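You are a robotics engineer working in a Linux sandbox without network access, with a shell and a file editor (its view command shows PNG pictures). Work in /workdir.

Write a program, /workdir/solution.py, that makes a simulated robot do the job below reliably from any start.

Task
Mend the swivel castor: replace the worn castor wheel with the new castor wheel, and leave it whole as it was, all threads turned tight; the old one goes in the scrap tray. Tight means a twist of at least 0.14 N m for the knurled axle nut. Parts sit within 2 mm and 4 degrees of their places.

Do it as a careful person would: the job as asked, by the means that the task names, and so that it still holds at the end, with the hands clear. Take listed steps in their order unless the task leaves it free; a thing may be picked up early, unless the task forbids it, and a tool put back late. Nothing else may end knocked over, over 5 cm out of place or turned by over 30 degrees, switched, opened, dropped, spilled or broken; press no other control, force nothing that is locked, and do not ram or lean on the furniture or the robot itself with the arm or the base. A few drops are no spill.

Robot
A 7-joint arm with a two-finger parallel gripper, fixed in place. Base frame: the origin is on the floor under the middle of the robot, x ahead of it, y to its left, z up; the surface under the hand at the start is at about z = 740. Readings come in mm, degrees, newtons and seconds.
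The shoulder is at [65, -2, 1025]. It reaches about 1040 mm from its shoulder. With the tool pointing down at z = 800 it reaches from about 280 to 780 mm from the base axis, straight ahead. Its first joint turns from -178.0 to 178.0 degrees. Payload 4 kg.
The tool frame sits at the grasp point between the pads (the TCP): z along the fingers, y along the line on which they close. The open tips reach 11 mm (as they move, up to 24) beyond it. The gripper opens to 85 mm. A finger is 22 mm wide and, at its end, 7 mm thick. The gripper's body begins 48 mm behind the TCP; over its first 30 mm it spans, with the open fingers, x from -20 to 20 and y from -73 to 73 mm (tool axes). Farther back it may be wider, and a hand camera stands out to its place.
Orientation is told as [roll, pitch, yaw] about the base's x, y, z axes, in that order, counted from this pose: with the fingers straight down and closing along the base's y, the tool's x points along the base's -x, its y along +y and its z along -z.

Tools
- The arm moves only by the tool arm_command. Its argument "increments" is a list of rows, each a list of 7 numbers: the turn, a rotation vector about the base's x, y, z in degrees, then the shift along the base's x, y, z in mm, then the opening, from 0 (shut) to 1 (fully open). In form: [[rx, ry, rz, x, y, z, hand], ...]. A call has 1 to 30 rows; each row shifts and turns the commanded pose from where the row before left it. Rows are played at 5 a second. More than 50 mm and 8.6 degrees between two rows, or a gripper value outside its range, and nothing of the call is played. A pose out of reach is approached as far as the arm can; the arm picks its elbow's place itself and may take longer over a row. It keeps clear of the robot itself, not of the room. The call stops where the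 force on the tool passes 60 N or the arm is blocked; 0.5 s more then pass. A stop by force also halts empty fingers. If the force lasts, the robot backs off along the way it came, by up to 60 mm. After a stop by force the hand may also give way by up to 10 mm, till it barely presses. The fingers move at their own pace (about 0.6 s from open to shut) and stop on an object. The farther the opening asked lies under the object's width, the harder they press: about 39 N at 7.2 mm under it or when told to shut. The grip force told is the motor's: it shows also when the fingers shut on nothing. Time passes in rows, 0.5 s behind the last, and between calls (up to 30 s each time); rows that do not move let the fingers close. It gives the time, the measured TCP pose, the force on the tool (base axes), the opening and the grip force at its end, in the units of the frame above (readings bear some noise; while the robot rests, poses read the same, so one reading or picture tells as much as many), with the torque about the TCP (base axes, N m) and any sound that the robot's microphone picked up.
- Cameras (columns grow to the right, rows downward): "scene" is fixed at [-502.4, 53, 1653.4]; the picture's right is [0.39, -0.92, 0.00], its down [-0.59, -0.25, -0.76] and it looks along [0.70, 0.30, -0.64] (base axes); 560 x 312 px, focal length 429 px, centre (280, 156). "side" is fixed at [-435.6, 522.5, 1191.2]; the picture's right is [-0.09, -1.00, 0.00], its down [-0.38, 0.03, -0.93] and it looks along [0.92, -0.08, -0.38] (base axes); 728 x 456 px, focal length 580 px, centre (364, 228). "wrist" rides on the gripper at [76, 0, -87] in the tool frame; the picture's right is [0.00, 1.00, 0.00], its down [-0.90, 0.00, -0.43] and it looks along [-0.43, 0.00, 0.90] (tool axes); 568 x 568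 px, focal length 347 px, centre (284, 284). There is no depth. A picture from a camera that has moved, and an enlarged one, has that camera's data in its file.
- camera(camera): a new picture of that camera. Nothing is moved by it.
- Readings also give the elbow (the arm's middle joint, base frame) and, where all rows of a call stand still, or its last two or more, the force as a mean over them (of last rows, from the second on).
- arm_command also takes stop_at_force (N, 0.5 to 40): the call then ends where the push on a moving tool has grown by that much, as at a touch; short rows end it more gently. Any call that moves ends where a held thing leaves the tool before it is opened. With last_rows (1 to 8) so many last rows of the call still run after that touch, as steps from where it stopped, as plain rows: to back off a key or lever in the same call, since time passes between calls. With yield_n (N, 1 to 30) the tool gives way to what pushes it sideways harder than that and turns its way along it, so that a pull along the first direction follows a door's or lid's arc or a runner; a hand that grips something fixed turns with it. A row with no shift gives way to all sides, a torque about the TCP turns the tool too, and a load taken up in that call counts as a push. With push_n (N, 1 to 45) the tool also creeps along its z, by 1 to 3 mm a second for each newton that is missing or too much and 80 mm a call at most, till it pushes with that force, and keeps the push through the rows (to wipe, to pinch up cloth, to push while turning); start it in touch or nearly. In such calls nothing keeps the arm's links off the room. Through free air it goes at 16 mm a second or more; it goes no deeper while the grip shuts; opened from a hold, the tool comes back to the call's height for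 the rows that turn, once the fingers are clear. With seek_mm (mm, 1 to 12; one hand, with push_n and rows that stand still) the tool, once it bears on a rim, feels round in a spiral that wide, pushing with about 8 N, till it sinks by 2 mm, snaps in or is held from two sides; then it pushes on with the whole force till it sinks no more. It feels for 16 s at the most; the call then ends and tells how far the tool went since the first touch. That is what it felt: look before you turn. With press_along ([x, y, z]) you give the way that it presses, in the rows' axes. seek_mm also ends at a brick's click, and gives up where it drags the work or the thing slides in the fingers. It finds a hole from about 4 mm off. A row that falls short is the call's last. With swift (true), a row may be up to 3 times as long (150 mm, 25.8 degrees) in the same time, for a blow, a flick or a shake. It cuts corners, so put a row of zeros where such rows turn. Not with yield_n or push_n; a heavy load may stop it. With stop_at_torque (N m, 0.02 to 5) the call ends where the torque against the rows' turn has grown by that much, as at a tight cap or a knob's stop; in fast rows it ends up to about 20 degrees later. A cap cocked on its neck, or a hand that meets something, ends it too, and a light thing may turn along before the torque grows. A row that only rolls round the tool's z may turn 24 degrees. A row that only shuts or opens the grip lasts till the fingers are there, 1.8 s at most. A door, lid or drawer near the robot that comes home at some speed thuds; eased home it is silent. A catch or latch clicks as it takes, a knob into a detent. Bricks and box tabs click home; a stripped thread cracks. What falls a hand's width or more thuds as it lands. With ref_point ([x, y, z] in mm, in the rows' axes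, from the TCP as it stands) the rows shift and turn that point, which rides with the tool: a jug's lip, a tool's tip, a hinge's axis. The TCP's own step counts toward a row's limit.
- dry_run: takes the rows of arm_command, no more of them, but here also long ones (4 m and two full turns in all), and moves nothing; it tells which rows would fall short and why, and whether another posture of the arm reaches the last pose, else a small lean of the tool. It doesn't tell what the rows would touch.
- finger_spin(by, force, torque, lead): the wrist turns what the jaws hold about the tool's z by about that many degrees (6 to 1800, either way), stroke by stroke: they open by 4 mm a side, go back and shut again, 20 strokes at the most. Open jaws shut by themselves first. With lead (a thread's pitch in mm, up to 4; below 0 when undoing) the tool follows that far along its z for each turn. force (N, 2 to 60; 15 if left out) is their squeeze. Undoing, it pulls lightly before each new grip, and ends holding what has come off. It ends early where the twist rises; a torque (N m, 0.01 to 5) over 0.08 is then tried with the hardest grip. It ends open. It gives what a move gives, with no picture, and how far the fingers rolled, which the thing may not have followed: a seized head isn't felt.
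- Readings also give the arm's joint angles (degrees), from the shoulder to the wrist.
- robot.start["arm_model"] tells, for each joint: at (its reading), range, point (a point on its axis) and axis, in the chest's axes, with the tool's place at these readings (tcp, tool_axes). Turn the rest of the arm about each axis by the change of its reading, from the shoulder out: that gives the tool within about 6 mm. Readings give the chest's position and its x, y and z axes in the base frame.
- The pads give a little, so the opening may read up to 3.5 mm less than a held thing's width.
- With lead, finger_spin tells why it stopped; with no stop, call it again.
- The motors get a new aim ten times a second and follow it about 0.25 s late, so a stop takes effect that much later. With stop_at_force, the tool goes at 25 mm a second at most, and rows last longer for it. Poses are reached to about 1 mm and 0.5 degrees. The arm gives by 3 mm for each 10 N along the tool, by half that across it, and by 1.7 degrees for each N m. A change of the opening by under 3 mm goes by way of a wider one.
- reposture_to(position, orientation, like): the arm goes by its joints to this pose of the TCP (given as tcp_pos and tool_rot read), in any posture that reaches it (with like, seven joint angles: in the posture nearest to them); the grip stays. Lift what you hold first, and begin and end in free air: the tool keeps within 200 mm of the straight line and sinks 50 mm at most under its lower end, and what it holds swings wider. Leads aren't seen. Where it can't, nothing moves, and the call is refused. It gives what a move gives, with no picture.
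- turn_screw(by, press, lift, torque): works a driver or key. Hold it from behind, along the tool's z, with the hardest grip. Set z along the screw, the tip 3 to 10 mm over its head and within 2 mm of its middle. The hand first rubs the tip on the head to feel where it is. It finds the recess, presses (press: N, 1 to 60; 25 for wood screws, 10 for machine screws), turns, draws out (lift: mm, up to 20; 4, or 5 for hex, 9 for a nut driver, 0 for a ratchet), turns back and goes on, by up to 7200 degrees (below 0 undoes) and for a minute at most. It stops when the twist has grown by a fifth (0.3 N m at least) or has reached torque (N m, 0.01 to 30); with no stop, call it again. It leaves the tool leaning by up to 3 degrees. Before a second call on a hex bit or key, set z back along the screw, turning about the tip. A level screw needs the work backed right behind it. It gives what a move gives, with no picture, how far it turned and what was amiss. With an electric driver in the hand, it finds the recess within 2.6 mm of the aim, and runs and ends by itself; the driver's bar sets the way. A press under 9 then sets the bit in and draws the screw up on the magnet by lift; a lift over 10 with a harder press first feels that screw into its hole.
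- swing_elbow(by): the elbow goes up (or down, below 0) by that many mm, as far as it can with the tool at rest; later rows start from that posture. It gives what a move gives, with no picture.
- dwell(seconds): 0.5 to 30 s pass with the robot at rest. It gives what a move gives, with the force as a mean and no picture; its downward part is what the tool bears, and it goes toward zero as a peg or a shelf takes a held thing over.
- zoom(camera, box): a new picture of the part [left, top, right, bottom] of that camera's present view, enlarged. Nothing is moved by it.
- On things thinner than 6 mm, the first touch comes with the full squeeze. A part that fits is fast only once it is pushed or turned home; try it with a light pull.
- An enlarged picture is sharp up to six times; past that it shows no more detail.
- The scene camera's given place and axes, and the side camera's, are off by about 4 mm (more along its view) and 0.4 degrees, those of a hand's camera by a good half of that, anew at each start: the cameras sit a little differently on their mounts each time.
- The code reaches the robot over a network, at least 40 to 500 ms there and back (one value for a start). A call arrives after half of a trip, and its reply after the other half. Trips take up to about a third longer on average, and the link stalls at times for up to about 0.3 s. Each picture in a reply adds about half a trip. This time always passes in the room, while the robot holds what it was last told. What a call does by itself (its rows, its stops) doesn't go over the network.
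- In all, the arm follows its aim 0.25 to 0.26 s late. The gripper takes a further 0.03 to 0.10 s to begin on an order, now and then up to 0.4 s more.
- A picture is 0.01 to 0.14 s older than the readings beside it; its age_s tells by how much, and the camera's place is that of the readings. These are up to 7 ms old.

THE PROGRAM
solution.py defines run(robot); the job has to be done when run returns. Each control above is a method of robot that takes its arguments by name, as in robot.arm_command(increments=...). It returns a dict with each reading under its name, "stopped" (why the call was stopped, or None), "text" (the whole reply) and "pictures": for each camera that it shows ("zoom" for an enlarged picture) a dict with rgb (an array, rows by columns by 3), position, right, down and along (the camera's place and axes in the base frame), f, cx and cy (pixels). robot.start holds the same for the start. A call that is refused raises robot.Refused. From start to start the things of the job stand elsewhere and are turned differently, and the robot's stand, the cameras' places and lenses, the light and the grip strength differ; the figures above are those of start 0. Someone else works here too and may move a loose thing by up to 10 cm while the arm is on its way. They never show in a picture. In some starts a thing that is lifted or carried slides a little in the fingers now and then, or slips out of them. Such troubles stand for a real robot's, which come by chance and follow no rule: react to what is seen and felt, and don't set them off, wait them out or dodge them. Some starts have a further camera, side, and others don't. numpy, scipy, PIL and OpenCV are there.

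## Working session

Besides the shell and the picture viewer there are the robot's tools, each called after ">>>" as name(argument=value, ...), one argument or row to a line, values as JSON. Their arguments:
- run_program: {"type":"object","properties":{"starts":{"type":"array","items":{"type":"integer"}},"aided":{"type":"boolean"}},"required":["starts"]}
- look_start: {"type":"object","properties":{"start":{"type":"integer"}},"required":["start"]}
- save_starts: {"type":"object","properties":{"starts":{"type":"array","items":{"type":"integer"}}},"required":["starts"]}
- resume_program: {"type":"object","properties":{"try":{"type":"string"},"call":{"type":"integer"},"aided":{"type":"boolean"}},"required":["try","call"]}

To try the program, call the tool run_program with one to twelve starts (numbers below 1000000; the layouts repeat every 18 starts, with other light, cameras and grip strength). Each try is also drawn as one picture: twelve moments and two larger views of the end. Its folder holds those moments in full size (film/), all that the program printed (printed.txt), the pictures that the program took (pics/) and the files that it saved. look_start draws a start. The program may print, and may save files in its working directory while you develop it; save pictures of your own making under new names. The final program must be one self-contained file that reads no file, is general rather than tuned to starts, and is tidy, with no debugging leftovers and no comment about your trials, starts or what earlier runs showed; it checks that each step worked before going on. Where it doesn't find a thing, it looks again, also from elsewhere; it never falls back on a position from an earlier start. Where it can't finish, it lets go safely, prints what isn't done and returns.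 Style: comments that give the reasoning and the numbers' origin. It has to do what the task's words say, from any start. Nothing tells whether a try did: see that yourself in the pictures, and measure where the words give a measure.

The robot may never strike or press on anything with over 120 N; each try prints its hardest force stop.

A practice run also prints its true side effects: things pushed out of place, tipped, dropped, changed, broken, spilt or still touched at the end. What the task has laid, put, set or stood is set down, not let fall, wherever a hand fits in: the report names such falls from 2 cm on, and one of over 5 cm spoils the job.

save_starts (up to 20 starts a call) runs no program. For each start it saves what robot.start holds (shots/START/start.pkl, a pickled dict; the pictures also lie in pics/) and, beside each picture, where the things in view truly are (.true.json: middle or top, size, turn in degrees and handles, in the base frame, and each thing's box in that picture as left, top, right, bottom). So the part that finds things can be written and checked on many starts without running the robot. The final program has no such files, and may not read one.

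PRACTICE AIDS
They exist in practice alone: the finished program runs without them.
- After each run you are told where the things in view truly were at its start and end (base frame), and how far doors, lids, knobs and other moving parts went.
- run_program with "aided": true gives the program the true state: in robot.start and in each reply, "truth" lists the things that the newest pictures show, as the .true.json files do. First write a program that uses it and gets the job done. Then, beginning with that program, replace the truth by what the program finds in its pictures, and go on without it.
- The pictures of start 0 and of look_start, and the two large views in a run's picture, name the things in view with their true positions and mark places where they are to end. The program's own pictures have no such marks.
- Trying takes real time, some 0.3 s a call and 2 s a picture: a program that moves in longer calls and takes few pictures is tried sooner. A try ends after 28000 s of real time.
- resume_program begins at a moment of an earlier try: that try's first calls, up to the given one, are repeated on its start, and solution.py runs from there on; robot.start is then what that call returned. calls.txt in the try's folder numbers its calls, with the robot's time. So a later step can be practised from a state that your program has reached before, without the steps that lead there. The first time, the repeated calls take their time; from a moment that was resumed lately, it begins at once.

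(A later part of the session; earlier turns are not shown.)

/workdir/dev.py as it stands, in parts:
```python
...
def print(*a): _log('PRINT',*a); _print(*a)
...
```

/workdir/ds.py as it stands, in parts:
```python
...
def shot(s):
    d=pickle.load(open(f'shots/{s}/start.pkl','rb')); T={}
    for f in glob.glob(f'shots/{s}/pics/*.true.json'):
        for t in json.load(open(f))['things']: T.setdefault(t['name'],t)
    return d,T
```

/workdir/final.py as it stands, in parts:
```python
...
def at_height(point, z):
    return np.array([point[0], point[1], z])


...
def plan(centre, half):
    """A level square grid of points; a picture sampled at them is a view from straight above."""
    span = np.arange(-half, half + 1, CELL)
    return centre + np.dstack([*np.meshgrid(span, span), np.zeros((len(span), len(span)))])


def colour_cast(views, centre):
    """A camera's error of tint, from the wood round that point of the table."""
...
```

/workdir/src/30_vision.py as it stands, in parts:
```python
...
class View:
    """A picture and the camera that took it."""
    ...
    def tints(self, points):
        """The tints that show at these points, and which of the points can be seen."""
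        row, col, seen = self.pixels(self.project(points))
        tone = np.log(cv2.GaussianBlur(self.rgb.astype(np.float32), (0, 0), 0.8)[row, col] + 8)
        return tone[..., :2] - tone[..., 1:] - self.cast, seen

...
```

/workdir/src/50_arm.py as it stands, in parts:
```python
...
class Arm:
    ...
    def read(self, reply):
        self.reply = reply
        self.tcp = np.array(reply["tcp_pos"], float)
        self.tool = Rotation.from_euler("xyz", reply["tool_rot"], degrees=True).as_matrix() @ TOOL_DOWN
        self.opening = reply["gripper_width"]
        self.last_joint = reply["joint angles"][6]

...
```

View /tmp/a.png

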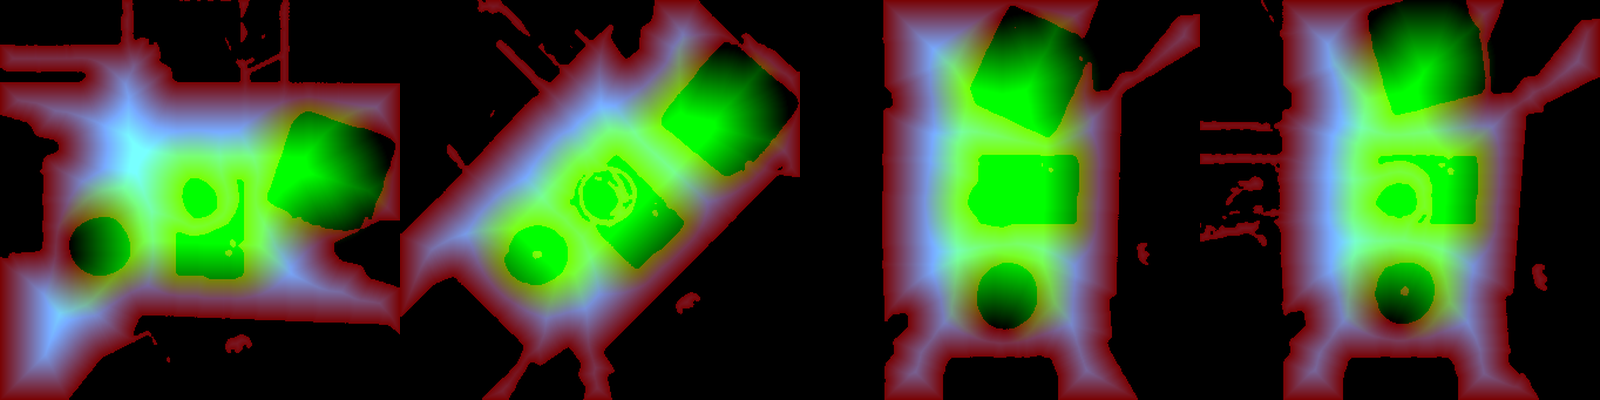

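>>> run_program(
  starts=[0,1,8,14,3,4,6,9,10,11,12,13],
  aided=true,
)

```text
start 0: the program ran to its end; ended at 838 s after 388 calls; force stops 0; side effects: none; picture: runs/014_start0/film.png
truly, at the start (base frame, mm): new castor wheel middle [143.0, 557.0, 754.0], turned -125.0 degrees; thread guard middle [300.0, 480.0, 803.0], turned 0.0 degrees; hub cap middle [300.0, 480.0, 817.0], turned 0.0 degrees; worn castor wheel middle [300.0, 480.0, 783.0], turned 0.0 degrees; castor scrap top [507.0, 436.0, 744.0], turned 19.0 degrees; purple gift box middle [-55.0, 480.0, 757.0], turned 0.0 degrees; scrap tray middle [507.0, 436.0, 756.0], turned 19.0 degrees
truly, at the end (base frame, mm): new castor wheel middle [299.0, 480.0, 783.0], turned -125.0 degrees; thread guard middle [300.0, 480.0, 803.0], turned 0.0 degrees; hub cap middle [300.0, 480.0, 817.0], turned 1.0 degrees; worn castor wheel middle [502.0, 438.0, 758.0], turned 0.0 degrees; castor scrap top [507.0, 436.0, 744.0], turned 19.0 degrees; scrap tray middle [507.0, 436.0, 756.0], turned 19.0 degrees; castor leaflet middle [407.0, 777.0, 873.0], turned 2.0 degrees; purple gift box middle [-55.0, 480.0, 757.0], turned 0.0 degrees
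Trying to take off the axle nut: the axle nut has left the fingers.
The nut holds 0.25 N m.
The castor is mended and the worn wheel is in the scrap tray.
calls 388 clock 837.7

start 1: the program ran to its end; ended at 812 s after 330 calls; force stops 0; side effects: none; picture: runs/014_start1/film.png
truly, at the start (base frame, mm): new castor wheel middle [690.0, 96.0, 754.0], turned -31.0 degrees; thread guard middle [680.0, -50.0, 803.0], turned -90.0 degrees; hub cap middle [680.0, -50.0, 817.0], turned -90.0 degrees; worn castor wheel middle [680.0, -50.0, 783.0], turned -90.0 degrees; castor scrap top [723.0, -283.0, 744.0], turned -105.0 degrees
truly, at the end (base frame, mm): new castor wheel middle [680.0, -50.0, 783.0], turned -31.0 degrees; thread guard middle [680.0, -50.0, 803.0], turned -90.0 degrees; hub cap middle [680.0, -50.0, 817.0], turned -89.0 degrees; worn castor wheel middle [723.0, -273.0, 758.0], turned -90.0 degrees; castor scrap top [723.0, -283.0, 744.0], turned -105.0 degrees; scrap tray middle [723.0, -283.0, 756.0], turned -105.0 degrees; castor leaflet middle [973.0, 22.0, 873.0], turned -86.0 degrees; purple gift box middle [680.0, 305.0, 757.0], turned -90.0 degrees
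The nut holds 0.32 N m.
The castor is mended and the worn wheel is in the scrap tray.
calls 330 clock 811.8

start 8: the program ran to its end; ended at 823 s after 400 calls; force stops 0; side effects: none; picture: runs/014_start8/film.png
truly, at the start (base frame, mm): new castor wheel middle [309.0, 571.0, 754.0], turned -97.0 degrees; thread guard middle [410.0, 481.0, 803.0], turned -45.0 degrees; hub cap middle [410.0, 481.0, 817.0], turned -45.0 degrees; worn castor wheel middle [410.0, 481.0, 783.0], turned -45.0 degrees; castor scrap top [615.0, 339.0, 744.0], turned -51.0 degrees; purple gift box middle [159.0, 732.0, 757.0], turned -45.0 degrees
truly, at the end (base frame, mm): new castor wheel middle [410.0, 480.0, 783.0], turned -101.0 degrees; thread guard middle [410.0, 482.0, 803.0], turned -46.0 degrees; hub cap middle [410.0, 481.0, 817.0], turned -48.0 degrees; worn castor wheel middle [611.0, 343.0, 758.0], turned -45.0 degrees; castor scrap top [615.0, 339.0, 744.0], turned -51.0 degrees; castor leaflet middle [631.0, 655.0, 873.0], turned -45.0 degrees; scrap tray middle [615.0, 339.0, 756.0], turned -51.0 degrees; purple gift box middle [159.0, 732.0, 757.0], turned -45.0 degrees
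The nut holds 0.23 N m.
Trying to fit the hub cap: the hub cap has moved.
Trying to fit the hub cap: the hub cap has slid in the fingers.
The castor is mended and the worn wheel is in the scrap tray.
calls 400 clock 823.1

start 14: the program ran to its end; ended at 760 s after 336 calls; force stops 0; side effects: none; picture: runs/014_start14/film.png
truly, at the start (base frame, mm): new castor wheel middle [643.0, 105.0, 754.0], turned 49.0 degrees; thread guard middle [630.0, -50.0, 803.0], turned -90.0 degrees; hub cap middle [630.0, -50.0, 817.0], turned -90.0 degrees; worn castor wheel middle [630.0, -50.0, 783.0], turned -90.0 degrees; castor scrap top [682.0, -250.0, 744.0], turned -65.0 degrees; scrap tray middle [682.0, -250.0, 756.0], turned -65.0 degrees
truly, at the end (base frame, mm): new castor wheel middle [629.0, -49.0, 783.0], turned 48.0 degrees; thread guard middle [630.0, -50.0, 803.0], turned -90.0 degrees; hub cap middle [630.0, -50.0, 817.0], turned -90.0 degrees; worn castor wheel middle [680.0, -246.0, 758.0], turned -90.0 degrees; castor scrap top [682.0, -250.0, 744.0], turned -65.0 degrees; scrap tray middle [682.0, -250.0, 756.0], turned -65.0 degrees; castor leaflet middle [926.0, -16.0, 873.0], turned -88.0 degrees; purple gift box middle [630.0, 305.0, 757.0], turned -90.0 degrees
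The nut holds 0.20 N m.
The castor is mended and the worn wheel is in the scrap tray.
calls 336 clock 759.7

start 3: the program ran to its end; ended at 780 s after 331 calls; force stops 0; side effects: none; picture: runs/014_start3/film.png
truly, at the start (base frame, mm): new castor wheel middle [665.0, 132.0, 754.0], turned 95.0 degrees; thread guard middle [730.0, 0.0, 803.0], turned -90.0 degrees; hub cap middle [730.0, 0.0, 817.0], turned -90.0 degrees; worn castor wheel middle [730.0, 0.0, 783.0], turned -90.0 degrees; castor scrap top [749.0, -172.0, 744.0], turned -97.0 degrees
truly, at the end (base frame, mm): new castor wheel middle [730.0, 0.0, 783.0], turned 95.0 degrees; thread guard middle [731.0, 0.0, 803.0], turned -90.0 degrees; hub cap middle [730.0, 0.0, 817.0], turned -91.0 degrees; worn castor wheel middle [749.0, -168.0, 758.0], turned -90.0 degrees; castor scrap top [749.0, -172.0, 744.0], turned -97.0 degrees; scrap tray middle [749.0, -172.0, 756.0], turned -97.0 degrees; castor leaflet middle [1032.0, 18.0, 873.0], turned -86.0 degrees; purple gift box middle [730.0, 355.0, 757.0], turned -90.0 degrees
The nut holds 0.20 N m.
The castor is mended and the worn wheel is in the scrap tray.
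calls 331 clock 779.9

start 4: the program ran to its end; ended at 811 s after 351 calls; force stops 0; side effects: none; picture: runs/014_start4/film.png
truly, at the start (base frame, mm): new castor wheel middle [476.0, 232.0, 754.0], turned -83.0 degrees; thread guard middle [580.0, 50.0, 803.0], turned -90.0 degrees; hub cap middle [580.0, 50.0, 817.0], turned -90.0 degrees; worn castor wheel middle [580.0, 50.0, 783.0], turned -90.0 degrees; castor scrap top [561.0, -136.0, 744.0], turned -94.0 degrees; purple gift box middle [580.0, 405.0, 757.0], turned -90.0 degrees; scrap tray middle [561.0, -136.0, 756.0], turned -94.0 degrees
truly, at the end (base frame, mm): new castor wheel middle [580.0, 50.0, 783.0], turned -83.0 degrees; thread guard middle [581.0, 50.0, 803.0], turned -94.0 degrees; hub cap middle [580.0, 50.0, 817.0], turned -90.0 degrees; worn castor wheel middle [562.0, -132.0, 758.0], turned -90.0 degrees; castor scrap top [562.0, -136.0, 744.0], turned -94.0 degrees; scrap tray middle [562.0, -136.0, 756.0], turned -94.0 degrees; castor leaflet middle [864.0, 106.0, 873.0], turned -89.0 degrees; purple gift box middle [580.0, 405.0, 757.0], turned -90.0 degrees
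The nut holds 0.25 N m.
The castor is mended and the worn wheel is in the scrap tray.
calls 351 clock 810.8

start 6: the program ran to its end; ended at 3179 s after 414 calls; force stops 0; side effects: none; picture: runs/014_start6/film.png
truly, at the start (base frame, mm): new castor wheel middle [534.0, 93.0, 754.0], turned -94.0 degrees; thread guard middle [630.0, -50.0, 803.0], turned -90.0 degrees; hub cap middle [630.0, -50.0, 817.0], turned -90.0 degrees; worn castor wheel middle [630.0, -50.0, 783.0], turned -90.0 degrees; castor scrap top [600.0, -264.0, 744.0], turned -87.0 degrees; purple gift box middle [630.0, 305.0, 757.0], turned -90.0 degrees
truly, at the end (base frame, mm): new castor wheel middle [630.0, -50.0, 783.0], turned -93.0 degrees; thread guard middle [630.0, -50.0, 803.0], turned -89.0 degrees; knurled axle nut middle [630.0, -50.0, 814.0], turned 100.0 degrees; hub cap middle [658.0, 61.0, 749.0], turned -90.0 degrees; worn castor wheel middle [600.0, -259.0, 758.0], turned -90.0 degrees; castor scrap top [600.0, -264.0, 744.0], turned -87.0 degrees; scrap tray middle [600.0, -264.0, 756.0], turned -87.0 degrees; castor leaflet middle [929.0, -49.0, 873.0], turned -87.0 degrees; purple gift box middle [630.0, 305.0, 757.0], turned -90.0 degrees
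Trying to fit the axle nut: the nut turns without getting tight.
Trying to fit the axle nut: the nut turns without getting tight.
Trying to fit the axle nut: the nut turns without getting tight.
Trying to fit the axle nut: the nut turns without getting tight.
Trying to fit the axle nut: the nut turns without getting tight.
Not done: fit the axle nut; fit the hub cap.
calls 414 clock 3179.1

start 9: the program ran to its end; ended at 881 s after 330 calls; force stops 0; side effects: none; picture: runs/014_start9/film.png
truly, at the start (base frame, mm): new castor wheel middle [567.0, 202.0, 754.0], turned -103.0 degrees; thread guard middle [580.0, 50.0, 803.0], turned -90.0 degrees; hub cap middle [580.0, 50.0, 817.0], turned -90.0 degrees; worn castor wheel middle [580.0, 50.0, 783.0], turned -90.0 degrees; castor scrap top [638.0, -133.0, 744.0], turned -96.0 degrees; scrap tray middle [638.0, -133.0, 756.0], turned -96.0 degrees
truly, at the end (base frame, mm): new castor wheel middle [580.0, 50.0, 783.0], turned -103.0 degrees; thread guard middle [581.0, 50.0, 803.0], turned -90.0 degrees; hub cap middle [580.0, 50.0, 817.0], turned -91.0 degrees; worn castor wheel middle [638.0, -128.0, 758.0], turned -90.0 degrees; castor scrap top [638.0, -133.0, 744.0], turned -96.0 degrees; scrap tray middle [638.0, -133.0, 756.0], turned -96.0 degrees; castor leaflet middle [882.0, 62.0, 873.0], turned -94.0 degrees; purple gift box middle [580.0, 405.0, 757.0], turned -90.0 degrees
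The nut holds 0.30 N m.
The castor is mended and the worn wheel is in the scrap tray.
calls 330 clock 880.4

start 10: the program ran to its end; ended at 399 s after 303 calls; force stops 0; side effects: none; picture: runs/014_start10/film.png
truly, at the start (base frame, mm): new castor wheel middle [226.0, 527.0, 754.0], turned 110.0 degrees; thread guard middle [410.0, 481.0, 803.0], turned -45.0 degrees; hub cap middle [410.0, 481.0, 817.0], turned -45.0 degrees; worn castor wheel middle [410.0, 481.0, 783.0], turned -45.0 degrees; castor scrap top [615.0, 363.0, 744.0], turned -54.0 degrees; scrap tray middle [615.0, 363.0, 756.0], turned -54.0 degrees
truly, at the end (base frame, mm): new castor wheel middle [226.0, 527.0, 754.0], turned 110.0 degrees; thread guard middle [410.0, 481.0, 803.0], turned -45.0 degrees; hub cap middle [410.0, 481.0, 817.0], turned -45.0 degrees; worn castor wheel middle [410.0, 481.0, 783.0], turned -45.0 degrees; castor scrap top [615.0, 363.0, 744.0], turned -54.0 degrees
Trying to find the castor, the new wheel and the tray: the cap can't be felt.
Trying to find the castor, the new wheel and the tray: no castor in sight.
Trying to find the castor, the new wheel and the tray: no castor in sight.
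Trying to find the castor, the new wheel and the tray: no castor in sight.
Trying to find the castor, the new wheel and the tray: no castor in sight.
Not done: find the castor, the new wheel and the tray; take off the hub cap; take off the axle nut; take off the thread guard; take off the bearing; put the worn wheel in the scrap tray; fit the new wheel; fit the bearing; fit the thread guard; fit the axle nut; fit the hub cap.
calls 303 clock 398.6

start 11: the program ran to its end; ended at 804 s after 381 calls; force stops 0; side effects: none; picture: runs/014_start11/film.png
truly, at the start (base frame, mm): new castor wheel middle [619.0, 137.0, 754.0], turned 28.0 degrees; thread guard middle [630.0, 0.0, 803.0], turned -90.0 degrees; hub cap middle [630.0, 0.0, 817.0], turned -90.0 degrees; worn castor wheel middle [630.0, 0.0, 783.0], turned -90.0 degrees; castor scrap top [659.0, -221.0, 744.0], turned -102.0 degrees; purple gift box middle [630.0, 355.0, 757.0], turned -90.0 degrees; pink gift box middle [558.0, 555.0, 757.0], turned -90.0 degrees
truly, at the end (base frame, mm): new castor wheel middle [629.0, 0.0, 783.0], turned 28.0 degrees; thread guard middle [630.0, 1.0, 803.0], turned -89.0 degrees; hub cap middle [630.0, 0.0, 817.0], turned -90.0 degrees; worn castor wheel middle [658.0, -215.0, 758.0], turned -89.0 degrees; castor scrap top [659.0, -221.0, 744.0], turned -102.0 degrees; castor leaflet middle [906.0, -2.0, 873.0], turned -91.0 degrees; scrap tray middle [659.0, -221.0, 756.0], turned -102.0 degrees; purple gift box middle [630.0, 355.0, 757.0], turned -90.0 degrees
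Trying to take off the axle nut: the axle nut has left the fingers.
Trying to take off the axle nut: the hand met something.
The nut holds 0.30 N m.
The castor is mended and the worn wheel is in the scrap tray.
calls 381 clock 804.0

start 12: the program ran to its end; ended at 834 s after 341 calls; force stops 0; side effects: none; picture: runs/014_start12/film.png
truly, at the start (base frame, mm): new castor wheel middle [642.0, 100.0, 754.0], turned 166.0 degrees; thread guard middle [680.0, -50.0, 803.0], turned -90.0 degrees; hub cap middle [680.0, -50.0, 817.0], turned -90.0 degrees; worn castor wheel middle [680.0, -50.0, 783.0], turned -90.0 degrees; castor scrap top [649.0, -251.0, 744.0], turned -100.0 degrees; purple gift box middle [680.0, 305.0, 757.0], turned -90.0 degrees; scrap tray middle [649.0, -251.0, 756.0], turned -100.0 degrees
truly, at the end (base frame, mm): new castor wheel middle [680.0, -49.0, 783.0], turned 166.0 degrees; thread guard middle [681.0, -50.0, 803.0], turned -89.0 degrees; hub cap middle [680.0, -50.0, 817.0], turned -89.0 degrees; worn castor wheel middle [651.0, -245.0, 758.0], turned -90.0 degrees; castor scrap top [648.0, -251.0, 744.0], turned -101.0 degrees; scrap tray middle [648.0, -251.0, 756.0], turned -101.0 degrees; castor leaflet middle [984.0, -31.0, 873.0], turned -89.0 degrees; purple gift box middle [680.0, 305.0, 757.0], turned -90.0 degrees
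The nut holds 0.23 N m.
The castor is mended and the worn wheel is in the scrap tray.
calls 341 clock 834.1

start 13: the program ran to its end; ended at 360 s after 357 calls; force stops 0; side effects: none; picture: runs/014_start13/film.png
truly, at the start (base frame, mm): new castor wheel middle [612.0, 202.0, 754.0], turned -72.0 degrees; thread guard middle [630.0, 50.0, 803.0], turned -90.0 degrees; hub cap middle [630.0, 50.0, 817.0], turned -90.0 degrees; worn castor wheel middle [630.0, 50.0, 783.0], turned -90.0 degrees; castor scrap top [728.0, -164.0, 744.0], turned -73.0 degrees
truly, at the end (base frame, mm): new castor wheel middle [612.0, 202.0, 754.0], turned -72.0 degrees; thread guard middle [630.0, 50.0, 803.0], turned -90.0 degrees; hub cap middle [630.0, 50.0, 817.0], turned -90.0 degrees; worn castor wheel middle [630.0, 50.0, 783.0], turned -90.0 degrees; castor scrap top [728.0, -164.0, 744.0], turned -73.0 degrees
Trying to find the castor, the new wheel and the tray: no castor in sight.
Trying to find the castor, the new wheel and the tray: no castor in sight.
Trying to find the castor, the new wheel and the tray: no castor in sight.
Trying to find the castor, the new wheel and the tray: no castor in sight.
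Trying to find the castor, the new wheel and the tray: no castor in sight.
Not done: find the castor, the new wheel and the tray; take off the hub cap; take off the axle nut; take off the thread guard; take off the bearing; put the worn wheel in the scrap tray; fit the new wheel; fit the bearing; fit the thread guard; fit the axle nut; fit the hub cap.
calls 357 clock 360.0
```

```bash
cd /workdir && cat > L.sh <<'E'
#!/bin/bash
# L.sh run : compact log
grep -v -E "^[0-9]* (rest|close_up)" runs/$1/log.txt | sed 's/the force on the tool changed.*/FORCE/; s/<put_on//; s/<take_off//; s/<travel<visit//; s/| truth/|/' | cut -c1-${2:-200}
E
chmod +x L.sh; ./L.sh 014_start6 | grep -E "spin<" | head -12; echo; ./L.sh 014_start10 | head -34; echo;  ./L.sh 014_start13 | head -24
```

```text
96 spin<unscrew<pick 190.3 [630.2, -49.8, 837.9] [-0.4, 0.2, 5.3] F [-0.01, -0.05, -0.07] Tz -0.01 w 34.5 j7 161.8 ['fingers rolled: -820.0', 'strokes: 6']
97 spin<unscrew<pick 258.9 [629.9, -49.9, 841.1] [-0.5, 0.1, 5.2] F [0.02, 0.12, -0.02] Tz 0.0 w 34.5 j7 163.9 ['fingers rolled: -720.0', 'strokes: 5']
98 spin<unscrew<pick 327.1 [630.3, -49.8, 843.3] [-0.7, -0.1, 5.1] F [0.14, 0.05, 0.01] Tz 0.04 w 34.5 j7 164.3 ['fingers rolled: -720.0', 'strokes: 5']
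99 spin<unscrew<pick 345.3 [629.5, -50.3, 849.2] [-0.8, -0.2, 5.1] F [-0.2, 0.4, 0.2] Tz 0.01 w 22.2 j7 164.5 ['fingers rolled: -180.0', 'strokes: 2', 'stopped: it has come off its thread and is still
295 spin<screw_home 649.3 [630.1, -50.0, 838.7] [-0.1, -0.1, -14.0] F [-0.13, 0.13, -0.31] Tz -0.02 w 34.3 j7 -162.0 ['fingers rolled: 1000.0', 'strokes: 6']
296 spin<screw_home 720.3 [629.7, -49.9, 835.8] [0.2, -0.6, -14.4] F [0.15, 0.11, -0.1] Tz 0.0 w 34.3 j7 -162.1 ['fingers rolled: 900.0', 'strokes: 6']
297 spin<screw_home 783.3 [630.6, -49.2, 835.0] [-0.6, -0.6, -13.6] F [0.12, -0.57, -0.01] Tz -0.01 w 34.0 j7 -162.0 ['fingers rolled: 720.0', 'strokes: 5']
298 spin<screw_home 848.5 [630.6, -49.0, 834.7] [-0.8, -0.3, -12.8] F [0.14, -0.15, -0.03] Tz -0.01 w 34.8 j7 -161.5 ['fingers rolled: 720.0', 'strokes: 5']
299 spin<screw_home 914.9 [631.9, -49.0, 834.9] [-1.1, 0.0, -12.6] F [-0.06, -0.17, 0.06] Tz -0.03 w 34.8 j7 -161.7 ['fingers rolled: 720.0', 'strokes: 5']
310 spin<unscrew<pick 1001.9 [630.4, -49.7, 838.2] [-0.4, -0.4, 5.4] F [0.24, 0.01, -0.11] Tz 0.02 w 34.3 j7 164.7 ['fingers rolled: -820.0', 'strokes: 6']
311 spin<unscrew<pick 1070.0 [630.2, -49.9, 841.7] [0.1, 0.0, 5.0] F [-0.18, 0.0, -0.07] Tz 0.02 w 34.3 j7 165.0 ['fingers rolled: -720.0', 'strokes: 5']
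312 spin<unscrew<pick 1136.3 [630.0, -50.5, 850.0] [0.0, -0.4, 4.7] F [-0.1, 0.1, -0.1] Tz 0.01 w 22.4 j7 164.9 ['fingers rolled: -720.0', 'strokes: 5', 'stopped: it has come off its thread and is sti

1 jaws<survey 1.4 [421.7, 183.3, 1070.0] [0.0, 0.0, 0.0] F [0.09, -0.15, 0.16] Tz 0.0 w 84.9 j7 144.4 
3 picture<find_castor<survey camera {'camera': 'scene'}
5 picture<find_castor<survey camera {'camera': 'wrist'}
7 picture<find_castor<survey camera {'camera': 'side'}
8 move<rise<find_castor<survey 8.7 [421.7, 183.4, 1080.4] [0.0, -0.1, 0.0] F [1.4, -0.5, -0.4] Tz -0.02 w 84.9 j7 144.6 
9 move<find_castor<survey 11.2 [367.8, 155.0, 1079.9] [0.0, -0.2, -63.1] F [0.1, 0.3, -0.3] Tz 0.02 w 84.9 j7 87.3 
12 picture<find_castor<survey camera {'camera': 'scene'}
14 picture<find_castor<survey camera {'camera': 'wrist'}
16 picture<find_castor<survey camera {'camera': 'side'}
17 move<find_castor<survey 21.4 [353.8, 148.8, 1079.7] [0.0, 0.3, -133.4] F [-0.4, 0.0, -0.2] Tz 0.02 w 84.9 j7 18.8 
20 picture<find_castor<survey camera {'camera': 'scene'}
22 picture<find_castor<survey camera {'camera': 'wrist'}
24 picture<find_castor<survey camera {'camera': 'side'}
25 move<find_castor<survey 31.6 [354.7, 147.7, 1079.6] [-0.2, 0.3, 156.8] F [-0.4, 0.7, -0.7] Tz -0.01 w 84.9 j7 -50.8 
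27 picture<find_castor<survey camera {'camera': 'scene'}
29 picture<find_castor<survey camera {'camera': 'wrist'}
      castor 0.00 [221.69 642.14 791.99]
33 picture<find_castor<survey camera {'camera': 'side'}
34 move<find_castor<survey 42.9 [354.6, 148.7, 1080.7] [-0.1, 0.0, 86.7] F [-0.5, -0.2, 0.4] Tz 0.02 w 84.9 j7 -120.8 
36 picture<find_castor<survey camera {'camera': 'scene'}
38 picture<find_castor<survey camera {'camera': 'wrist'}
      castor 0.12 [217.01 569.48 794.29]
      castor 0.00 [257.81 601.31 829.87]
      castor 0.60 [227.26 527.31 797.88]
45 move<survey 57.0 [228.1, 523.9, 1026.7] [0.4, 0.3, 162.7] F [-0.4, 0.0, -0.9] Tz 0.0 w 84.9 j7 -103.2 
48 picture<survey camera {'camera': 'wrist'}
      castor 0.65 [223.77 527.82 795.34]
51 move<survey 66.3 [223.5, 528.0, 1031.3] [0.2, 0.1, -107.7] F [0.3, -0.3, 0.2] Tz 0.0 w 84.9 j7 -22.1 
54 picture<survey camera {'camera': 'wrist'}
      castor 0.67 [225.6  524.59 795.23]
57 move<survey 75.5 [225.4, 525.1, 1028.8] [0.0, -0.1, -17.4] F [-0.1, 0.3, -1.1] Tz -0.04 w 84.9 j7 60.9 
60 picture<survey camera {'camera': 'wrist'}
      castor 0.75 [228.83 526.16 795.27]
63 move<survey 82.9 [228.9, 525.6, 847.0] [-0.1, -0.1, -17.5] F [1.4, 0.4, 0.9] Tz 0.01 w 84.9 j7 51.8 

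1 jaws<survey 1.3 [263.3, 268.7, 1109.7] [0.0, 0.0, 0.0] F [-0.09, 0.02, -0.08] Tz -0.02 w 85.1 j7 127.4 
3 picture<find_castor<survey camera {'camera': 'scene'}
5 picture<find_castor<survey camera {'camera': 'wrist'}
7 picture<find_castor<survey camera {'camera': 'side'}
      castor 0.15 [499.06 607.89 806.52]
      castor 0.00 [602.86 715.36 833.59]
      castor 0.14 [619.67 600.96 802.54]
14 move<find_castor<survey 13.1 [259.4, 262.5, 1109.5] [-0.1, -0.1, -37.2] F [0.4, 0.4, -0.3] Tz -0.03 w 85.1 j7 90.2 
16 picture<find_castor<survey camera {'camera': 'scene'}
18 picture<find_castor<survey camera {'camera': 'wrist'}
20 picture<find_castor<survey camera {'camera': 'side'}
      castor 0.14 [620.96 598.68 801.28]
      castor 0.00 [629.91 670.47 802.43]
      castor 0.12 [485.02 651.09 833.99]
27 move<find_castor<survey 25.6 [259.2, 262.3, 1109.6] [0.1, -0.1, -107.3] F [-0.1, 0.3, -0.5] Tz 0.02 w 85.1 j7 20.0 
29 picture<find_castor<survey camera {'camera': 'scene'}
31 picture<find_castor<survey camera {'camera': 'wrist'}
33 picture<find_castor<survey camera {'camera': 'side'}
      castor 0.17 [618.84 602.37 803.65]
      castor 0.00 [631.07 668.38 801.11]
      castor 0.13 [567.86 634.65 824.05]
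40 move<find_castor<survey 38.5 [259.2, 263.0, 1109.0] [-0.1, 0.1, -176.9] F [-0.4, 0.5, 0.1] Tz -0.01 w 85.1 j7 -49.5 
43 picture<find_castor<survey camera {'camera': 'scene'}
45 picture<find_castor<survey camera {'camera': 'wrist'}
```

```bash
cd /workdir && cat > t12.py <<'E'
from ds import *
exec(''.join(open(f).read() for f in sorted(glob.glob('src/[0-5]*.py'))))
np.set_printoptions(precision=2,suppress=True,linewidth=200)
for s in [10,13,0,14,1000,1003,1008,1015]:
    d,T=shot(s); c=np.array(T['hub cap']['centre']); out=''
    for cam,p in d['pictures'].items():
        v=View(p); cast=colour_cast([v],at_height(d['tcp_pos'],740)); t,seen=v.tints(plan(c+[0,0,6],8))
        out+=f' {cam} {cast} cap {np.median(t[seen],0) if seen.any() else None}'
    print(s,out)
E
python t12.py; sed -n 294,298p runs/014_start6/calls.txt | cut -c1-200; grep -h "twist<" runs/014_start*/log.txt | awk '{print $1,$16}' | tr '\n' ';'
cat > solution.py <<'E'
def run(robot):
    def p(t,r): print(t,r['tcp_pos'][2],r['tool_rot'][2],r['torque'][2],r['gripper_width'],r['finger_force'],[l for l in r['text'].split('\n') if l[:5] in('heard','stopp','finge','strok') and 'finger_force' not in l],[(t['yaw'],t['centre']) for t in r.get('truth') or [] if 'nut' in t['name']])
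    p('spin',robot.finger_spin(by=720,force=30,lead=1.25,torque=.25))
    p('back',robot.arm_command(increments=[[0,0,8,0,0,0,.45]]*15))
    p('grip',robot.arm_command(increments=[[0]*7]*3))
    for i in range(16):
        r=robot.arm_command(increments=[[0,0,-.5,0,0,0,0]]+[[0]*7]*2)
        r['truth']=robot.camera(camera='wrist')['truth'] if i%3==0 else None
        p('tw',r)
        if r['torque'][2]>.45: break
E
```

```text
10  scene [-0.13 -0.25] cap [0.62 0.21] wrist [-0.13 -0.21] cap None side [-0.09 -0.25] cap [0.8  0.19]
13  scene [-0.17 -0.24] cap [ 1.02 -0.16] wrist [-0.13 -0.25] cap [0.1  0.09] side [-0.13 -0.27] cap [ 0.92 -0.08]
0  scene [-0.02  0.  ] cap [ 0.98 -0.15] wrist [-0.01 -0.09] cap [ 0.99 -0.11] side [0.02 0.02] cap [ 0.91 -0.05]
14  scene [0.02 0.02] cap [ 1.08 -0.15] wrist [-0.16 -0.11] cap [ 0.86 -0.28] side [0.06 0.04] cap [ 0.97 -0.03]
1000  scene [0.06 0.07] cap [ 1.12 -0.15] wrist [0.01 0.03] cap None side [-0.1  -0.26] cap [ 0.94 -0.05]
1003  scene [-0.06 -0.19] cap [ 1.11 -0.02] wrist [-0.09 -0.23] cap [0.08 0.04] side [0.03 0.05] cap [0.51 0.54]
1008  scene [0.01 0.05] cap [ 0.99 -0.14] wrist [ 0.02 -0.03] cap [ 1.09 -0.12] side [0.03 0.03] cap [ 0.68 -0.06]
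1015  scene [0.1  0.07] cap [ 1.15 -0.13] wrist [0.03 0.03] cap None side [0.03 0.03] cap [ 0.92 -0.1 ]
294 586.0 s arm_command
295 649.3 s finger_spin
296 720.3 s finger_spin
297 783.3 s finger_spin
298 848.5 s finger_spin
351 w;289 w;290 w;291 w;342 w;343 w;304 w;297 w;298 w;292 w;312 w;313 w;328 w;329 w;294 w;295 w;
```

>>> resume_program(
  try="014_start6",
  call=296,
  aided=true,
)

```text
start 6: the program ran to its end; ended at 810 s after 25 calls; force stops 0; side effects: castor nut is still touched; picture: runs/015_start6/film.png
truly, at the start (base frame, mm): new castor wheel middle [534.0, 93.0, 754.0], turned -94.0 degrees; thread guard middle [630.0, -50.0, 803.0], turned -90.0 degrees; hub cap middle [630.0, -50.0, 817.0], turned -90.0 degrees; worn castor wheel middle [630.0, -50.0, 783.0], turned -90.0 degrees; castor scrap top [600.0, -264.0, 744.0], turned -87.0 degrees; purple gift box middle [630.0, 305.0, 757.0], turned -90.0 degrees
truly, at the end (base frame, mm): new castor wheel middle [630.0, -50.0, 783.0], turned -93.0 degrees; thread guard middle [630.0, -50.0, 803.0], turned -89.0 degrees; knurled axle nut middle [630.0, -50.0, 814.0], turned -20.0 degrees; hub cap middle [658.0, 61.0, 749.0], turned -90.0 degrees; worn castor wheel middle [600.0, -259.0, 758.0], turned -90.0 degrees; castor scrap top [600.0, -264.0, 744.0], turned -87.0 degrees; scrap tray middle [600.0, -264.0, 756.0], turned -87.0 degrees; castor leaflet middle [929.0, -49.0, 873.0], turned -87.0 degrees; purple gift box middle [630.0, 305.0, 757.0], turned -90.0 degrees
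spin 834.9 -13.8 -0.01 34.2 0.0 ['fingers rolled: 720.0', 'strokes: 5'] []
back 834.9 106.3 -0.02 37.9 0.1 [] []
grip 835.2 106.3 0.01 22.7 22.8 [] []
tw 835.2 106.0 0.1 22.7 23.1 [] [(-20.0, [630.0, -50.0, 814.0])]
tw 835.2 105.7 0.21 22.7 23.0 [] []
tw 835.1 104.8 0.17 22.7 22.9 [] []
tw 835.1 104.5 0.11 22.7 23.2 [] [(-20.0, [630.0, -50.0, 814.0])]
tw 835.1 103.8 0.13 22.7 22.5 [] []
tw 835.0 103.4 0.08 22.7 22.8 [] []
tw 835.0 102.8 0.11 22.7 23.4 [] [(-20.0, [630.0, -50.0, 814.0])]
tw 835.0 102.5 0.13 22.7 23.1 [] []
tw 835.0 102.0 0.14 22.7 22.6 [] []
tw 834.9 101.4 0.09 22.7 23.0 [] [(-20.0, [630.0, -50.0, 814.0])]
tw 835.2 100.8 0.11 22.7 23.1 [] []
tw 835.2 100.4 0.11 22.7 22.7 [] []
tw 835.2 99.8 0.13 22.7 23.1 [] [(-20.0, [630.0, -50.0, 814.0])]
tw 835.1 99.1 0.08 22.7 23.6 [] []
tw 835.1 98.7 0.05 22.7 22.6 [] []
tw 835.2 98.3 0.05 22.7 22.9 [] [(-20.0, [630.0, -50.0, 814.0])]
```

```bash
cd /workdir && cat > solution.py <<'E'
def run(robot):
    def p(t,r): print(t,r['tcp_pos'],r['tool_rot'][2],r['torque'][2],r['gripper_width'],r['finger_force'],[l for l in r['text'].split('\n') if l[:5] in('heard','stopp','finge','strok') and 'finger_force' not in l],[(t['yaw']) for t in robot.camera(camera='wrist')['truth'] if 'nut' in t['name']]); return r
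    def tw(n,a):
        robot.arm_command(increments=[[0]*7]*3)
        print('tw',a,[robot.arm_command(increments=[[0,0,-a,0,0,0,0]]+[[0]*7]*2)['torque'][2] for i in range(n)])
        p('open',robot.arm_command(increments=[[0]*6+[.45]]*3))
    p('0',robot.start)
    r=p('spin',robot.finger_spin(by=720,force=30,lead=1.25,torque=.17))
    p('back',robot.arm_command(increments=[[0,0,8,0,0,(833.4-r['tcp_pos'][2])/10,.45]]*10))
    tw(8,.4); tw(8,.4); tw(8,.25); tw(30,1)
E
```

```text
(no output)
```

>>> resume_program(
  try="014_start6",
  call=296,
  aided=true,
)

```text
start 6: the program ran to its end; ended at 840 s after 71 calls; force stops 0; side effects: none; picture: runs/016_start6/film.png
truly, at the start (base frame, mm): new castor wheel middle [534.0, 93.0, 754.0], turned -94.0 degrees; thread guard middle [630.0, -50.0, 803.0], turned -90.0 degrees; hub cap middle [630.0, -50.0, 817.0], turned -90.0 degrees; worn castor wheel middle [630.0, -50.0, 783.0], turned -90.0 degrees; castor scrap top [600.0, -264.0, 744.0], turned -87.0 degrees; purple gift box middle [630.0, 305.0, 757.0], turned -90.0 degrees
truly, at the end (base frame, mm): new castor wheel middle [630.0, -50.0, 783.0], turned -93.0 degrees; thread guard middle [630.0, -50.0, 803.0], turned -89.0 degrees; knurled axle nut middle [630.0, -50.0, 814.0], turned -14.0 degrees; hub cap middle [658.0, 61.0, 749.0], turned -90.0 degrees; worn castor wheel middle [600.0, -259.0, 758.0], turned -90.0 degrees; castor scrap top [600.0, -264.0, 744.0], turned -87.0 degrees; scrap tray middle [600.0, -264.0, 756.0], turned -87.0 degrees; castor leaflet middle [929.0, -49.0, 873.0], turned -87.0 degrees; purple gift box middle [630.0, 305.0, 757.0], turned -90.0 degrees
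0 [629.7, -50.1, 835.9] -14.4 0.02 34.5 0.1 ['fingers rolled: 900.0', 'strokes: 6'] [-119.0]
spin [629.9, -49.9, 835.9] 150.2 0.02 34.5 0.0 ['fingers rolled: 245.0', 'strokes: 4', 'stopped: the twist at the wrist rose to the torque asked for'] [-14.0]
back [629.8, -49.8, 833.9] -129.8 -0.02 38.0 0.1 [] [-14.0]
tw 0.4 [-0.01, 0.11, 0.16, 0.15, 0.17, 0.1, 0.13, 0.12]
open [630.2, -49.9, 834.1] -133.0 0.01 38.1 0.1 [] [-14.0]
tw 0.4 [0.0, 0.11, 0.1, 0.12, 0.11, 0.13, 0.13, 0.07]
open [629.9, -48.6, 834.1] -136.0 0.0 37.8 0.0 [] [-14.0]
tw 0.25 [0.03, 0.03, -0.04, 0.05, 0.08, 0.07, 0.07, 0.08]
open [630.5, -49.3, 833.9] -138.2 -0.02 38.0 0.0 [] [-14.0]
tw 1 [0.03, 0.04, 0.06, 0.04, 0.03, 0.01, -0.03, 0.04, 0.04, 0.05, 0.07, 0.12, 0.14, 0.15, 0.23, 0.18, 0.18, 0.14, 0.15, 0.16, 0.1, 0.16, 0.08, 0.09, 0.13, 0.1, 0.06, 0.11, 0.06, 0.1]
open [629.7, -50.1, 833.7] -168.2 0.04 38.1 0.1 [] [-14.0]
```

```bash
cd /workdir && ./L.sh 014_start0 230 | grep -B4 -A22 "PRINT.*left the" | grep -v "picture<"; echo; ./L.sh 014_start11 230 | grep -B3 -A30 "PRINT.*left the"| grep -v "picture<"; ./L.sh 014_start8 230 | grep -E "sight hub cap|PRINT" | tail -14
```

```text
113 move<carry<set_down 340.8 [226.2, 391.3, 852.6] [0.3, 0.2, -25.7] F [-1.1, 0.2, -0.7] Tz -0.02 w 22.0 j7 63.5 
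      sight axle nut (3, 4, 5) OK sup 0.92 [225.89 391.77 836.76] tilt 0.7 | [226.0, 391.0, 831.0] [825.0, 837.0] 1
116 move<set_down 343.6 [229.9, 391.0, 806.0] [0.3, 0.2, -25.6] F [-0.5, -0.4, 0.3] Tz -0.02 w 22.0 j7 60.6 
117 move<set_down 345.6 [228.3, 391.5, 782.3] [0.3, 0.2, -25.6] F [-0.3, -0.4, 0.8] Tz -0.01 w 0.2 j7 58.6 ['stopped in row 7: the held thing left the tool; the commanded pose is now the measured one']
PRINT Trying to take off the axle nut: the axle nut has left the fingers.
120 move<rise<back_off 349.1 [227.3, 389.5, 896.8] [0.5, 0.2, -25.6] F [0.4, -0.1, -0.6] Tz -0.05 w 0.2 j7 66.4 
121 move<rise<search<locate 350.1 [227.8, 391.4, 939.6] [0.4, 0.3, -25.6] F [0.3, 0.9, -0.4] Tz 0.03 w 0.2 j7 69.0 
122 move<search<locate 351.4 [229.5, 389.2, 1027.1] [-0.1, 0.2, -25.6] F [0.1, 0.8, -0.1] Tz 0.0 w 85.3 j7 73.5 
      sight axle nut (11.833333333333334, 5) OK sup 0.97 [228.61 392.96 753.32] tilt 0.0 | [228.0, 392.0, 746.0] [740.0, 752.0] 0
      sight axle nut (11.833333333333334, 5) no sup 0.15 [462.08 449.15 757.8 ] tilt 0.0 | [228.0, 392.0, 746.0] [740.0, 752.0] 0
      sight axle nut (11.833333333333334, 45, 35) OK sup 0.73 [408.95 426.76 801.71] tilt 54.5 | [228.0, 392.0, 746.0] [740.0, 752.0] 0
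      sight axle nut (11.833333333333334, 5) no sup 0.00 [512.83 399.05 753.13] tilt 0.0 | [228.0, 392.0, 746.0] [740.0, 752.0] 0
      sight axle nut (11.833333333333334, 45, 35) no sup 0.00 [402.91 426.73 880.98] tilt 37.7 | [228.0, 392.0, 746.0] [740.0, 752.0] 0
      sight axle nut (11.833333333333334, 5) no sup 0.00 [508.7  433.   756.56] tilt 0.0 | [228.0, 392.0, 746.0] [740.0, 752.0] 0
      sight axle nut (11.833333333333334, 45, 35) no sup 0.00 [420.41 433.19 849.  ] tilt 60.6 | [228.0, 392.0, 746.0] [740.0, 752.0] 0
134 move<search<locate 361.9 [206.9, 402.0, 961.4] [-0.4, 0.1, -25.5] F [0.4, 0.5, 0.4] Tz -0.01 w 85.3 j7 66.8 
      sight axle nut (5, 3, 0, 0.6) OK sup 0.94 [228.55 392.61 752.82] tilt 0.0 | [228.0, 392.0, 746.0] [740.0, 752.0] 0
138 move<locate 366.2 [230.7, 392.7, 802.4] [-0.2, 0.2, -25.9] F [0.0, 0.0, -0.5] Tz -0.01 w 39.6 j7 59.5 
      sight axle nut (10, 3, 0, 0.6) OK sup 0.92 [228.25 392.76 752.3 ] tilt 0.0 | [228.0, 392.0, 746.0] [740.0, 752.0] 0
142 move<rise<locate 370.0 [229.2, 392.0, 868.0] [0.1, 0.2, -25.9] F [-0.3, -0.9, 0.1] Tz -0.03 w 49.4 j7 63.7 
143 move<locate 371.2 [302.1, 480.1, 866.8] [-0.3, 0.2, -25.9] F [0.6, 0.2, -1.5] Tz 0.0 w 49.4 j7 70.5 
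144 move<locate 372.1 [299.7, 480.6, 857.4] [0.0, 0.0, -25.9] F [-0.4, -0.1, -0.1] Tz 0.01 w 49.4 j7 69.6 
      sight thread guard (1, 3, 0, 0.35) OK sup 0.75 [299.99 480.25 807.89] tilt 0.0 | [300.0, 480.0, 803.0] [798.0, 808.0] 0
148 move<pick 376.4 [298.8, 481.5, 838.5] [0.0, 0.0, -25.9] F [0.4, -0.3, -0.1] Tz -0.03 w 49.4 j7 68.9 
      sight thread guard (1, 3, 0, 0.35) OK sup 0.71 [299.86 479.87 807.84] tilt 0.0 | [300.0, 480.0, 803.0] [798.0, 808.0] 0
151 move<settle<pick 379.3 [300.9, 480.0, 824.6] [-0.1, 0.0, -25.9] F [0.1, -0.3, 0.0] Tz 0.05 w 49.4 j7 68.6 

100 jaws<pick 318.9 [629.9, -0.2, 846.3] [-0.2, 0.2, 10.1] F [0.1, -0.12, 0.09] Tz 0.01 w 22.3 j7 164.6 
101 move<pick 319.9 [630.4, 0.8, 853.5] [-0.2, 0.1, 10.1] F [0.5, 0.1, -0.5] Tz 0.03 w 22.3 j7 164.8 
102 move<carry<set_down 322.3 [577.3, 44.1, 854.2] [-0.2, 0.0, -49.7] F [0.8, 0.2, -0.3] Tz 0.01 w 0.2 j7 105.9 ['stopped in row 10: the held thing left the tool; the commanded pose is now the measured one']
PRINT Trying to take off the axle nut: the axle nut has left the fingers.
105 move<rise<back_off 325.4 [577.7, 43.8, 896.3] [-0.2, 0.0, -49.6] F [-0.6, 0.5, -0.5] Tz -0.02 w 0.2 j7 107.5 
106 move<rise<search<locate 326.4 [576.9, 44.2, 940.4] [-0.2, 0.0, -49.6] F [0.4, -0.1, 1.1] Tz 0.02 w 0.2 j7 109.0 
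107 move<search<locate 327.9 [577.6, 45.3, 1029.1] [0.1, 0.0, -89.6] F [-0.4, -0.2, -1.1] Tz -0.03 w 85.0 j7 75.9 
      sight axle nut (11.833333333333334, 5) no sup 0.32 [605.21   7.88 753.87] tilt 0.0 | [602.0, 23.0, 804.0] [797.0, 811.0] 6
      sight axle nut (11.833333333333334, 45, 35) OK sup 0.88 [600.65  23.98 812.01] tilt 6.3 | [602.0, 23.0, 804.0] [797.0, 811.0] 6
      sight axle nut (11.833333333333334, 5) no sup 0.18 [ 689.76 -163.9   748.88] tilt 0.0 | [602.0, 23.0, 804.0] [797.0, 811.0] 6
      sight axle nut (11.833333333333334, 45, 35) OK sup 0.69 [ 690.91 -166.43  751.95] tilt 55.1 | [602.0, 23.0, 804.0] [797.0, 811.0] 6
      sight axle nut (11.833333333333334, 5) no sup 0.11 [ 674.11 -153.28  771.8 ] tilt 0.0 | [602.0, 23.0, 804.0] [797.0, 811.0] 6
      sight axle nut (11.833333333333334, 45, 35) OK sup 0.62 [ 680.23 -146.78  775.95] tilt 55.2 | [602.0, 23.0, 804.0] [797.0, 811.0] 6
      sight axle nut (11.833333333333334, 5) no sup 0.00 [ 609.34 -211.69  739.33] tilt 0.0 | [602.0, 23.0, 804.0] [797.0, 811.0] 6
      sight axle nut (11.833333333333334, 45, 35) no sup 0.10 [ 598.38 -131.1   828.  ] tilt 39.9 | [602.0, 23.0, 804.0] [797.0, 811.0] 6
119 move<search<locate 338.3 [600.3, 49.4, 958.8] [-0.1, -0.1, -89.4] F [-0.4, 0.7, 0.1] Tz -0.04 w 85.0 j7 74.6 
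      sight axle nut (5, 3, 8, 0.6) OK sup 0.91 [601.01  23.4  810.42] tilt 6.3 | [602.0, 23.0, 804.0] [797.0, 811.0] 6
123 move<locate 342.0 [596.9, 27.8, 860.2] [5.0, -3.5, -89.6] F [-0.1, -0.3, 1.4] Tz 0.0 w 40.0 j7 69.3 
      sight axle nut (10, 3, 8, 0.6) OK sup 0.81 [601.09  23.06 809.83] tilt 6.1 | [602.0, 23.0, 804.0] [797.0, 811.0] 6
127 move<pick 346.1 [598.7, 24.6, 839.6] [5.0, -3.6, -89.6] F [-0.3, -0.4, 0.1] Tz 0.0 w 40.0 j7 68.8 
      sight axle nut (4, 3, 8, 0.6) OK sup 0.89 [601.11  22.86 809.47] tilt 6.0 | [602.0, 23.0, 804.0] [797.0, 811.0] 6
130 move<settle<pick 349.5 [599.7, 23.4, 827.2] [5.4, -3.7, -89.7] F [-1.1, 0.9, 1.3] Tz -0.01 w 40.0 j7 68.0 ["stopped in row 4: FORCE
PRINT Trying to take off the axle nut: the hand met something.
131 move<rise<back_off 350.5 [599.3, 24.4, 894.1] [5.4, -3.6, -89.7] F [0.1, 0.6, 0.1] Tz -0.01 w 40.0 j7 70.8 
132 move<locate 351.2 [597.1, 27.1, 858.2] [4.9, -3.6, -89.7] F [-0.6, -0.4, -0.2] Tz -0.02 w 40.0 j7 69.2 
      sight axle nut (10, 3, 8, 0.6) OK sup 0.83 [601.2   22.88 809.5 ] tilt 5.8 | [602.0, 23.0, 804.0] [797.0, 811.0] 6
136 move<pick 355.1 [598.6, 23.1, 839.2] [4.9, -3.6, -89.7] F [-0.8, -0.3, -0.6] Tz 0.01 w 40.0 j7 68.9 
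      sight axle nut (4, 3, 8, 0.6) OK sup 0.89 [601.16  22.7  809.22] tilt 5.8 | [602.0, 23.0, 804.0] [797.0, 811.0] 6
140 move<settle<pick 359.0 [602.3, 23.4, 826.8] [4.8, -3.2, -89.7] F [-0.3, -0.3, 5.4] Tz 0.01 w 40.7 j7 68.9 
141 move<settle<pick 359.8 [602.0, 23.5, 826.5] [5.1, -3.2, -89.7] F [0.1, 0.3, 8.3] Tz 0.0 w 40.7 j7 68.7 
142 move<settle<pick 360.5 [601.9, 23.5, 826.5] [5.2, -3.3, -89.6] F [-0.17, 0.11, 8.15] Tz 0.01 w 40.7 j7 68.6 
143 move<settle<pick 361.3 [601.8, 23.5, 826.5] [5.2, -3.3, -89.6] F [-0.06, 0.0, 7.62] Tz -0.01 w 40.7 j7 68.6 
144 jaws<pick 362.7 [604.3, 24.0, 829.4] [5.7, -3.3, -90.1] F [3.04, 0.54, 9.52] Tz 0.03 w 23.0 j7 68.1 
PRINT The nut holds 0.23 N m.
      sight hub cap (10, 3, 0, 0.6) OK sup 0.97 [391.41 368.26 753.84] tilt 0.0 | [390.0, 369.0, 749.0] [740.0, 757.0] 0
      sight hub cap (4, 3, 0, 0.6) OK sup 1.00 [390.29 369.02 756.09] tilt 0.0 | [390.0, 369.0, 749.0] [740.0, 757.0] 0
PRINT Trying to fit the hub cap: the hub cap has moved.
      sight hub cap (10, 3, 0, 0.6) OK sup 0.99 [390.39 369.04 755.97] tilt 0.0 | [390.0, 369.0, 749.0] [740.0, 757.0] 0
      sight hub cap (4, 3, 0, 0.6) OK sup 1.00 [390.03 368.96 755.91] tilt 0.0 | [390.0, 369.0, 749.0] [740.0, 757.0] 0
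      sight hub cap (3, 4, 5) OK sup 0.95 [410.25 479.87 850.64] tilt 0.2 | [410.0, 480.0, 843.0] [834.0, 851.0] 0
PRINT Trying to fit the hub cap: the hub cap has slid in the fingers.
      sight hub cap (3, 4, 5) OK sup 1.00 [391.62 366.49 851.33] tilt 0.3 | [391.0, 367.0, 844.0] [835.0, 852.0] 0
      sight hub cap (10, 3, 0, 0.6) OK sup 0.95 [389.93 368.24 756.07] tilt 0.0 | [389.0, 369.0, 749.0] [740.0, 757.0] 0
      sight hub cap (4, 3, 0, 0.6) OK sup 1.00 [390.09 368.28 755.97] tilt 0.0 | [389.0, 369.0, 749.0] [740.0, 757.0] 0
      sight hub cap (3, 4, 5) OK sup 1.00 [411.86 480.76 846.11] tilt 1.0 | [412.0, 481.0, 838.0] [829.0, 847.0] 0
      sight hub cap (1, 3, 0, 0.35) OK sup 1.00 [409.94 480.87 825.7 ] tilt 0.0 | [410.0, 481.0, 817.0] [808.0, 826.0] 0
PRINT The castor is mended and the worn wheel is in the scrap tray.
```

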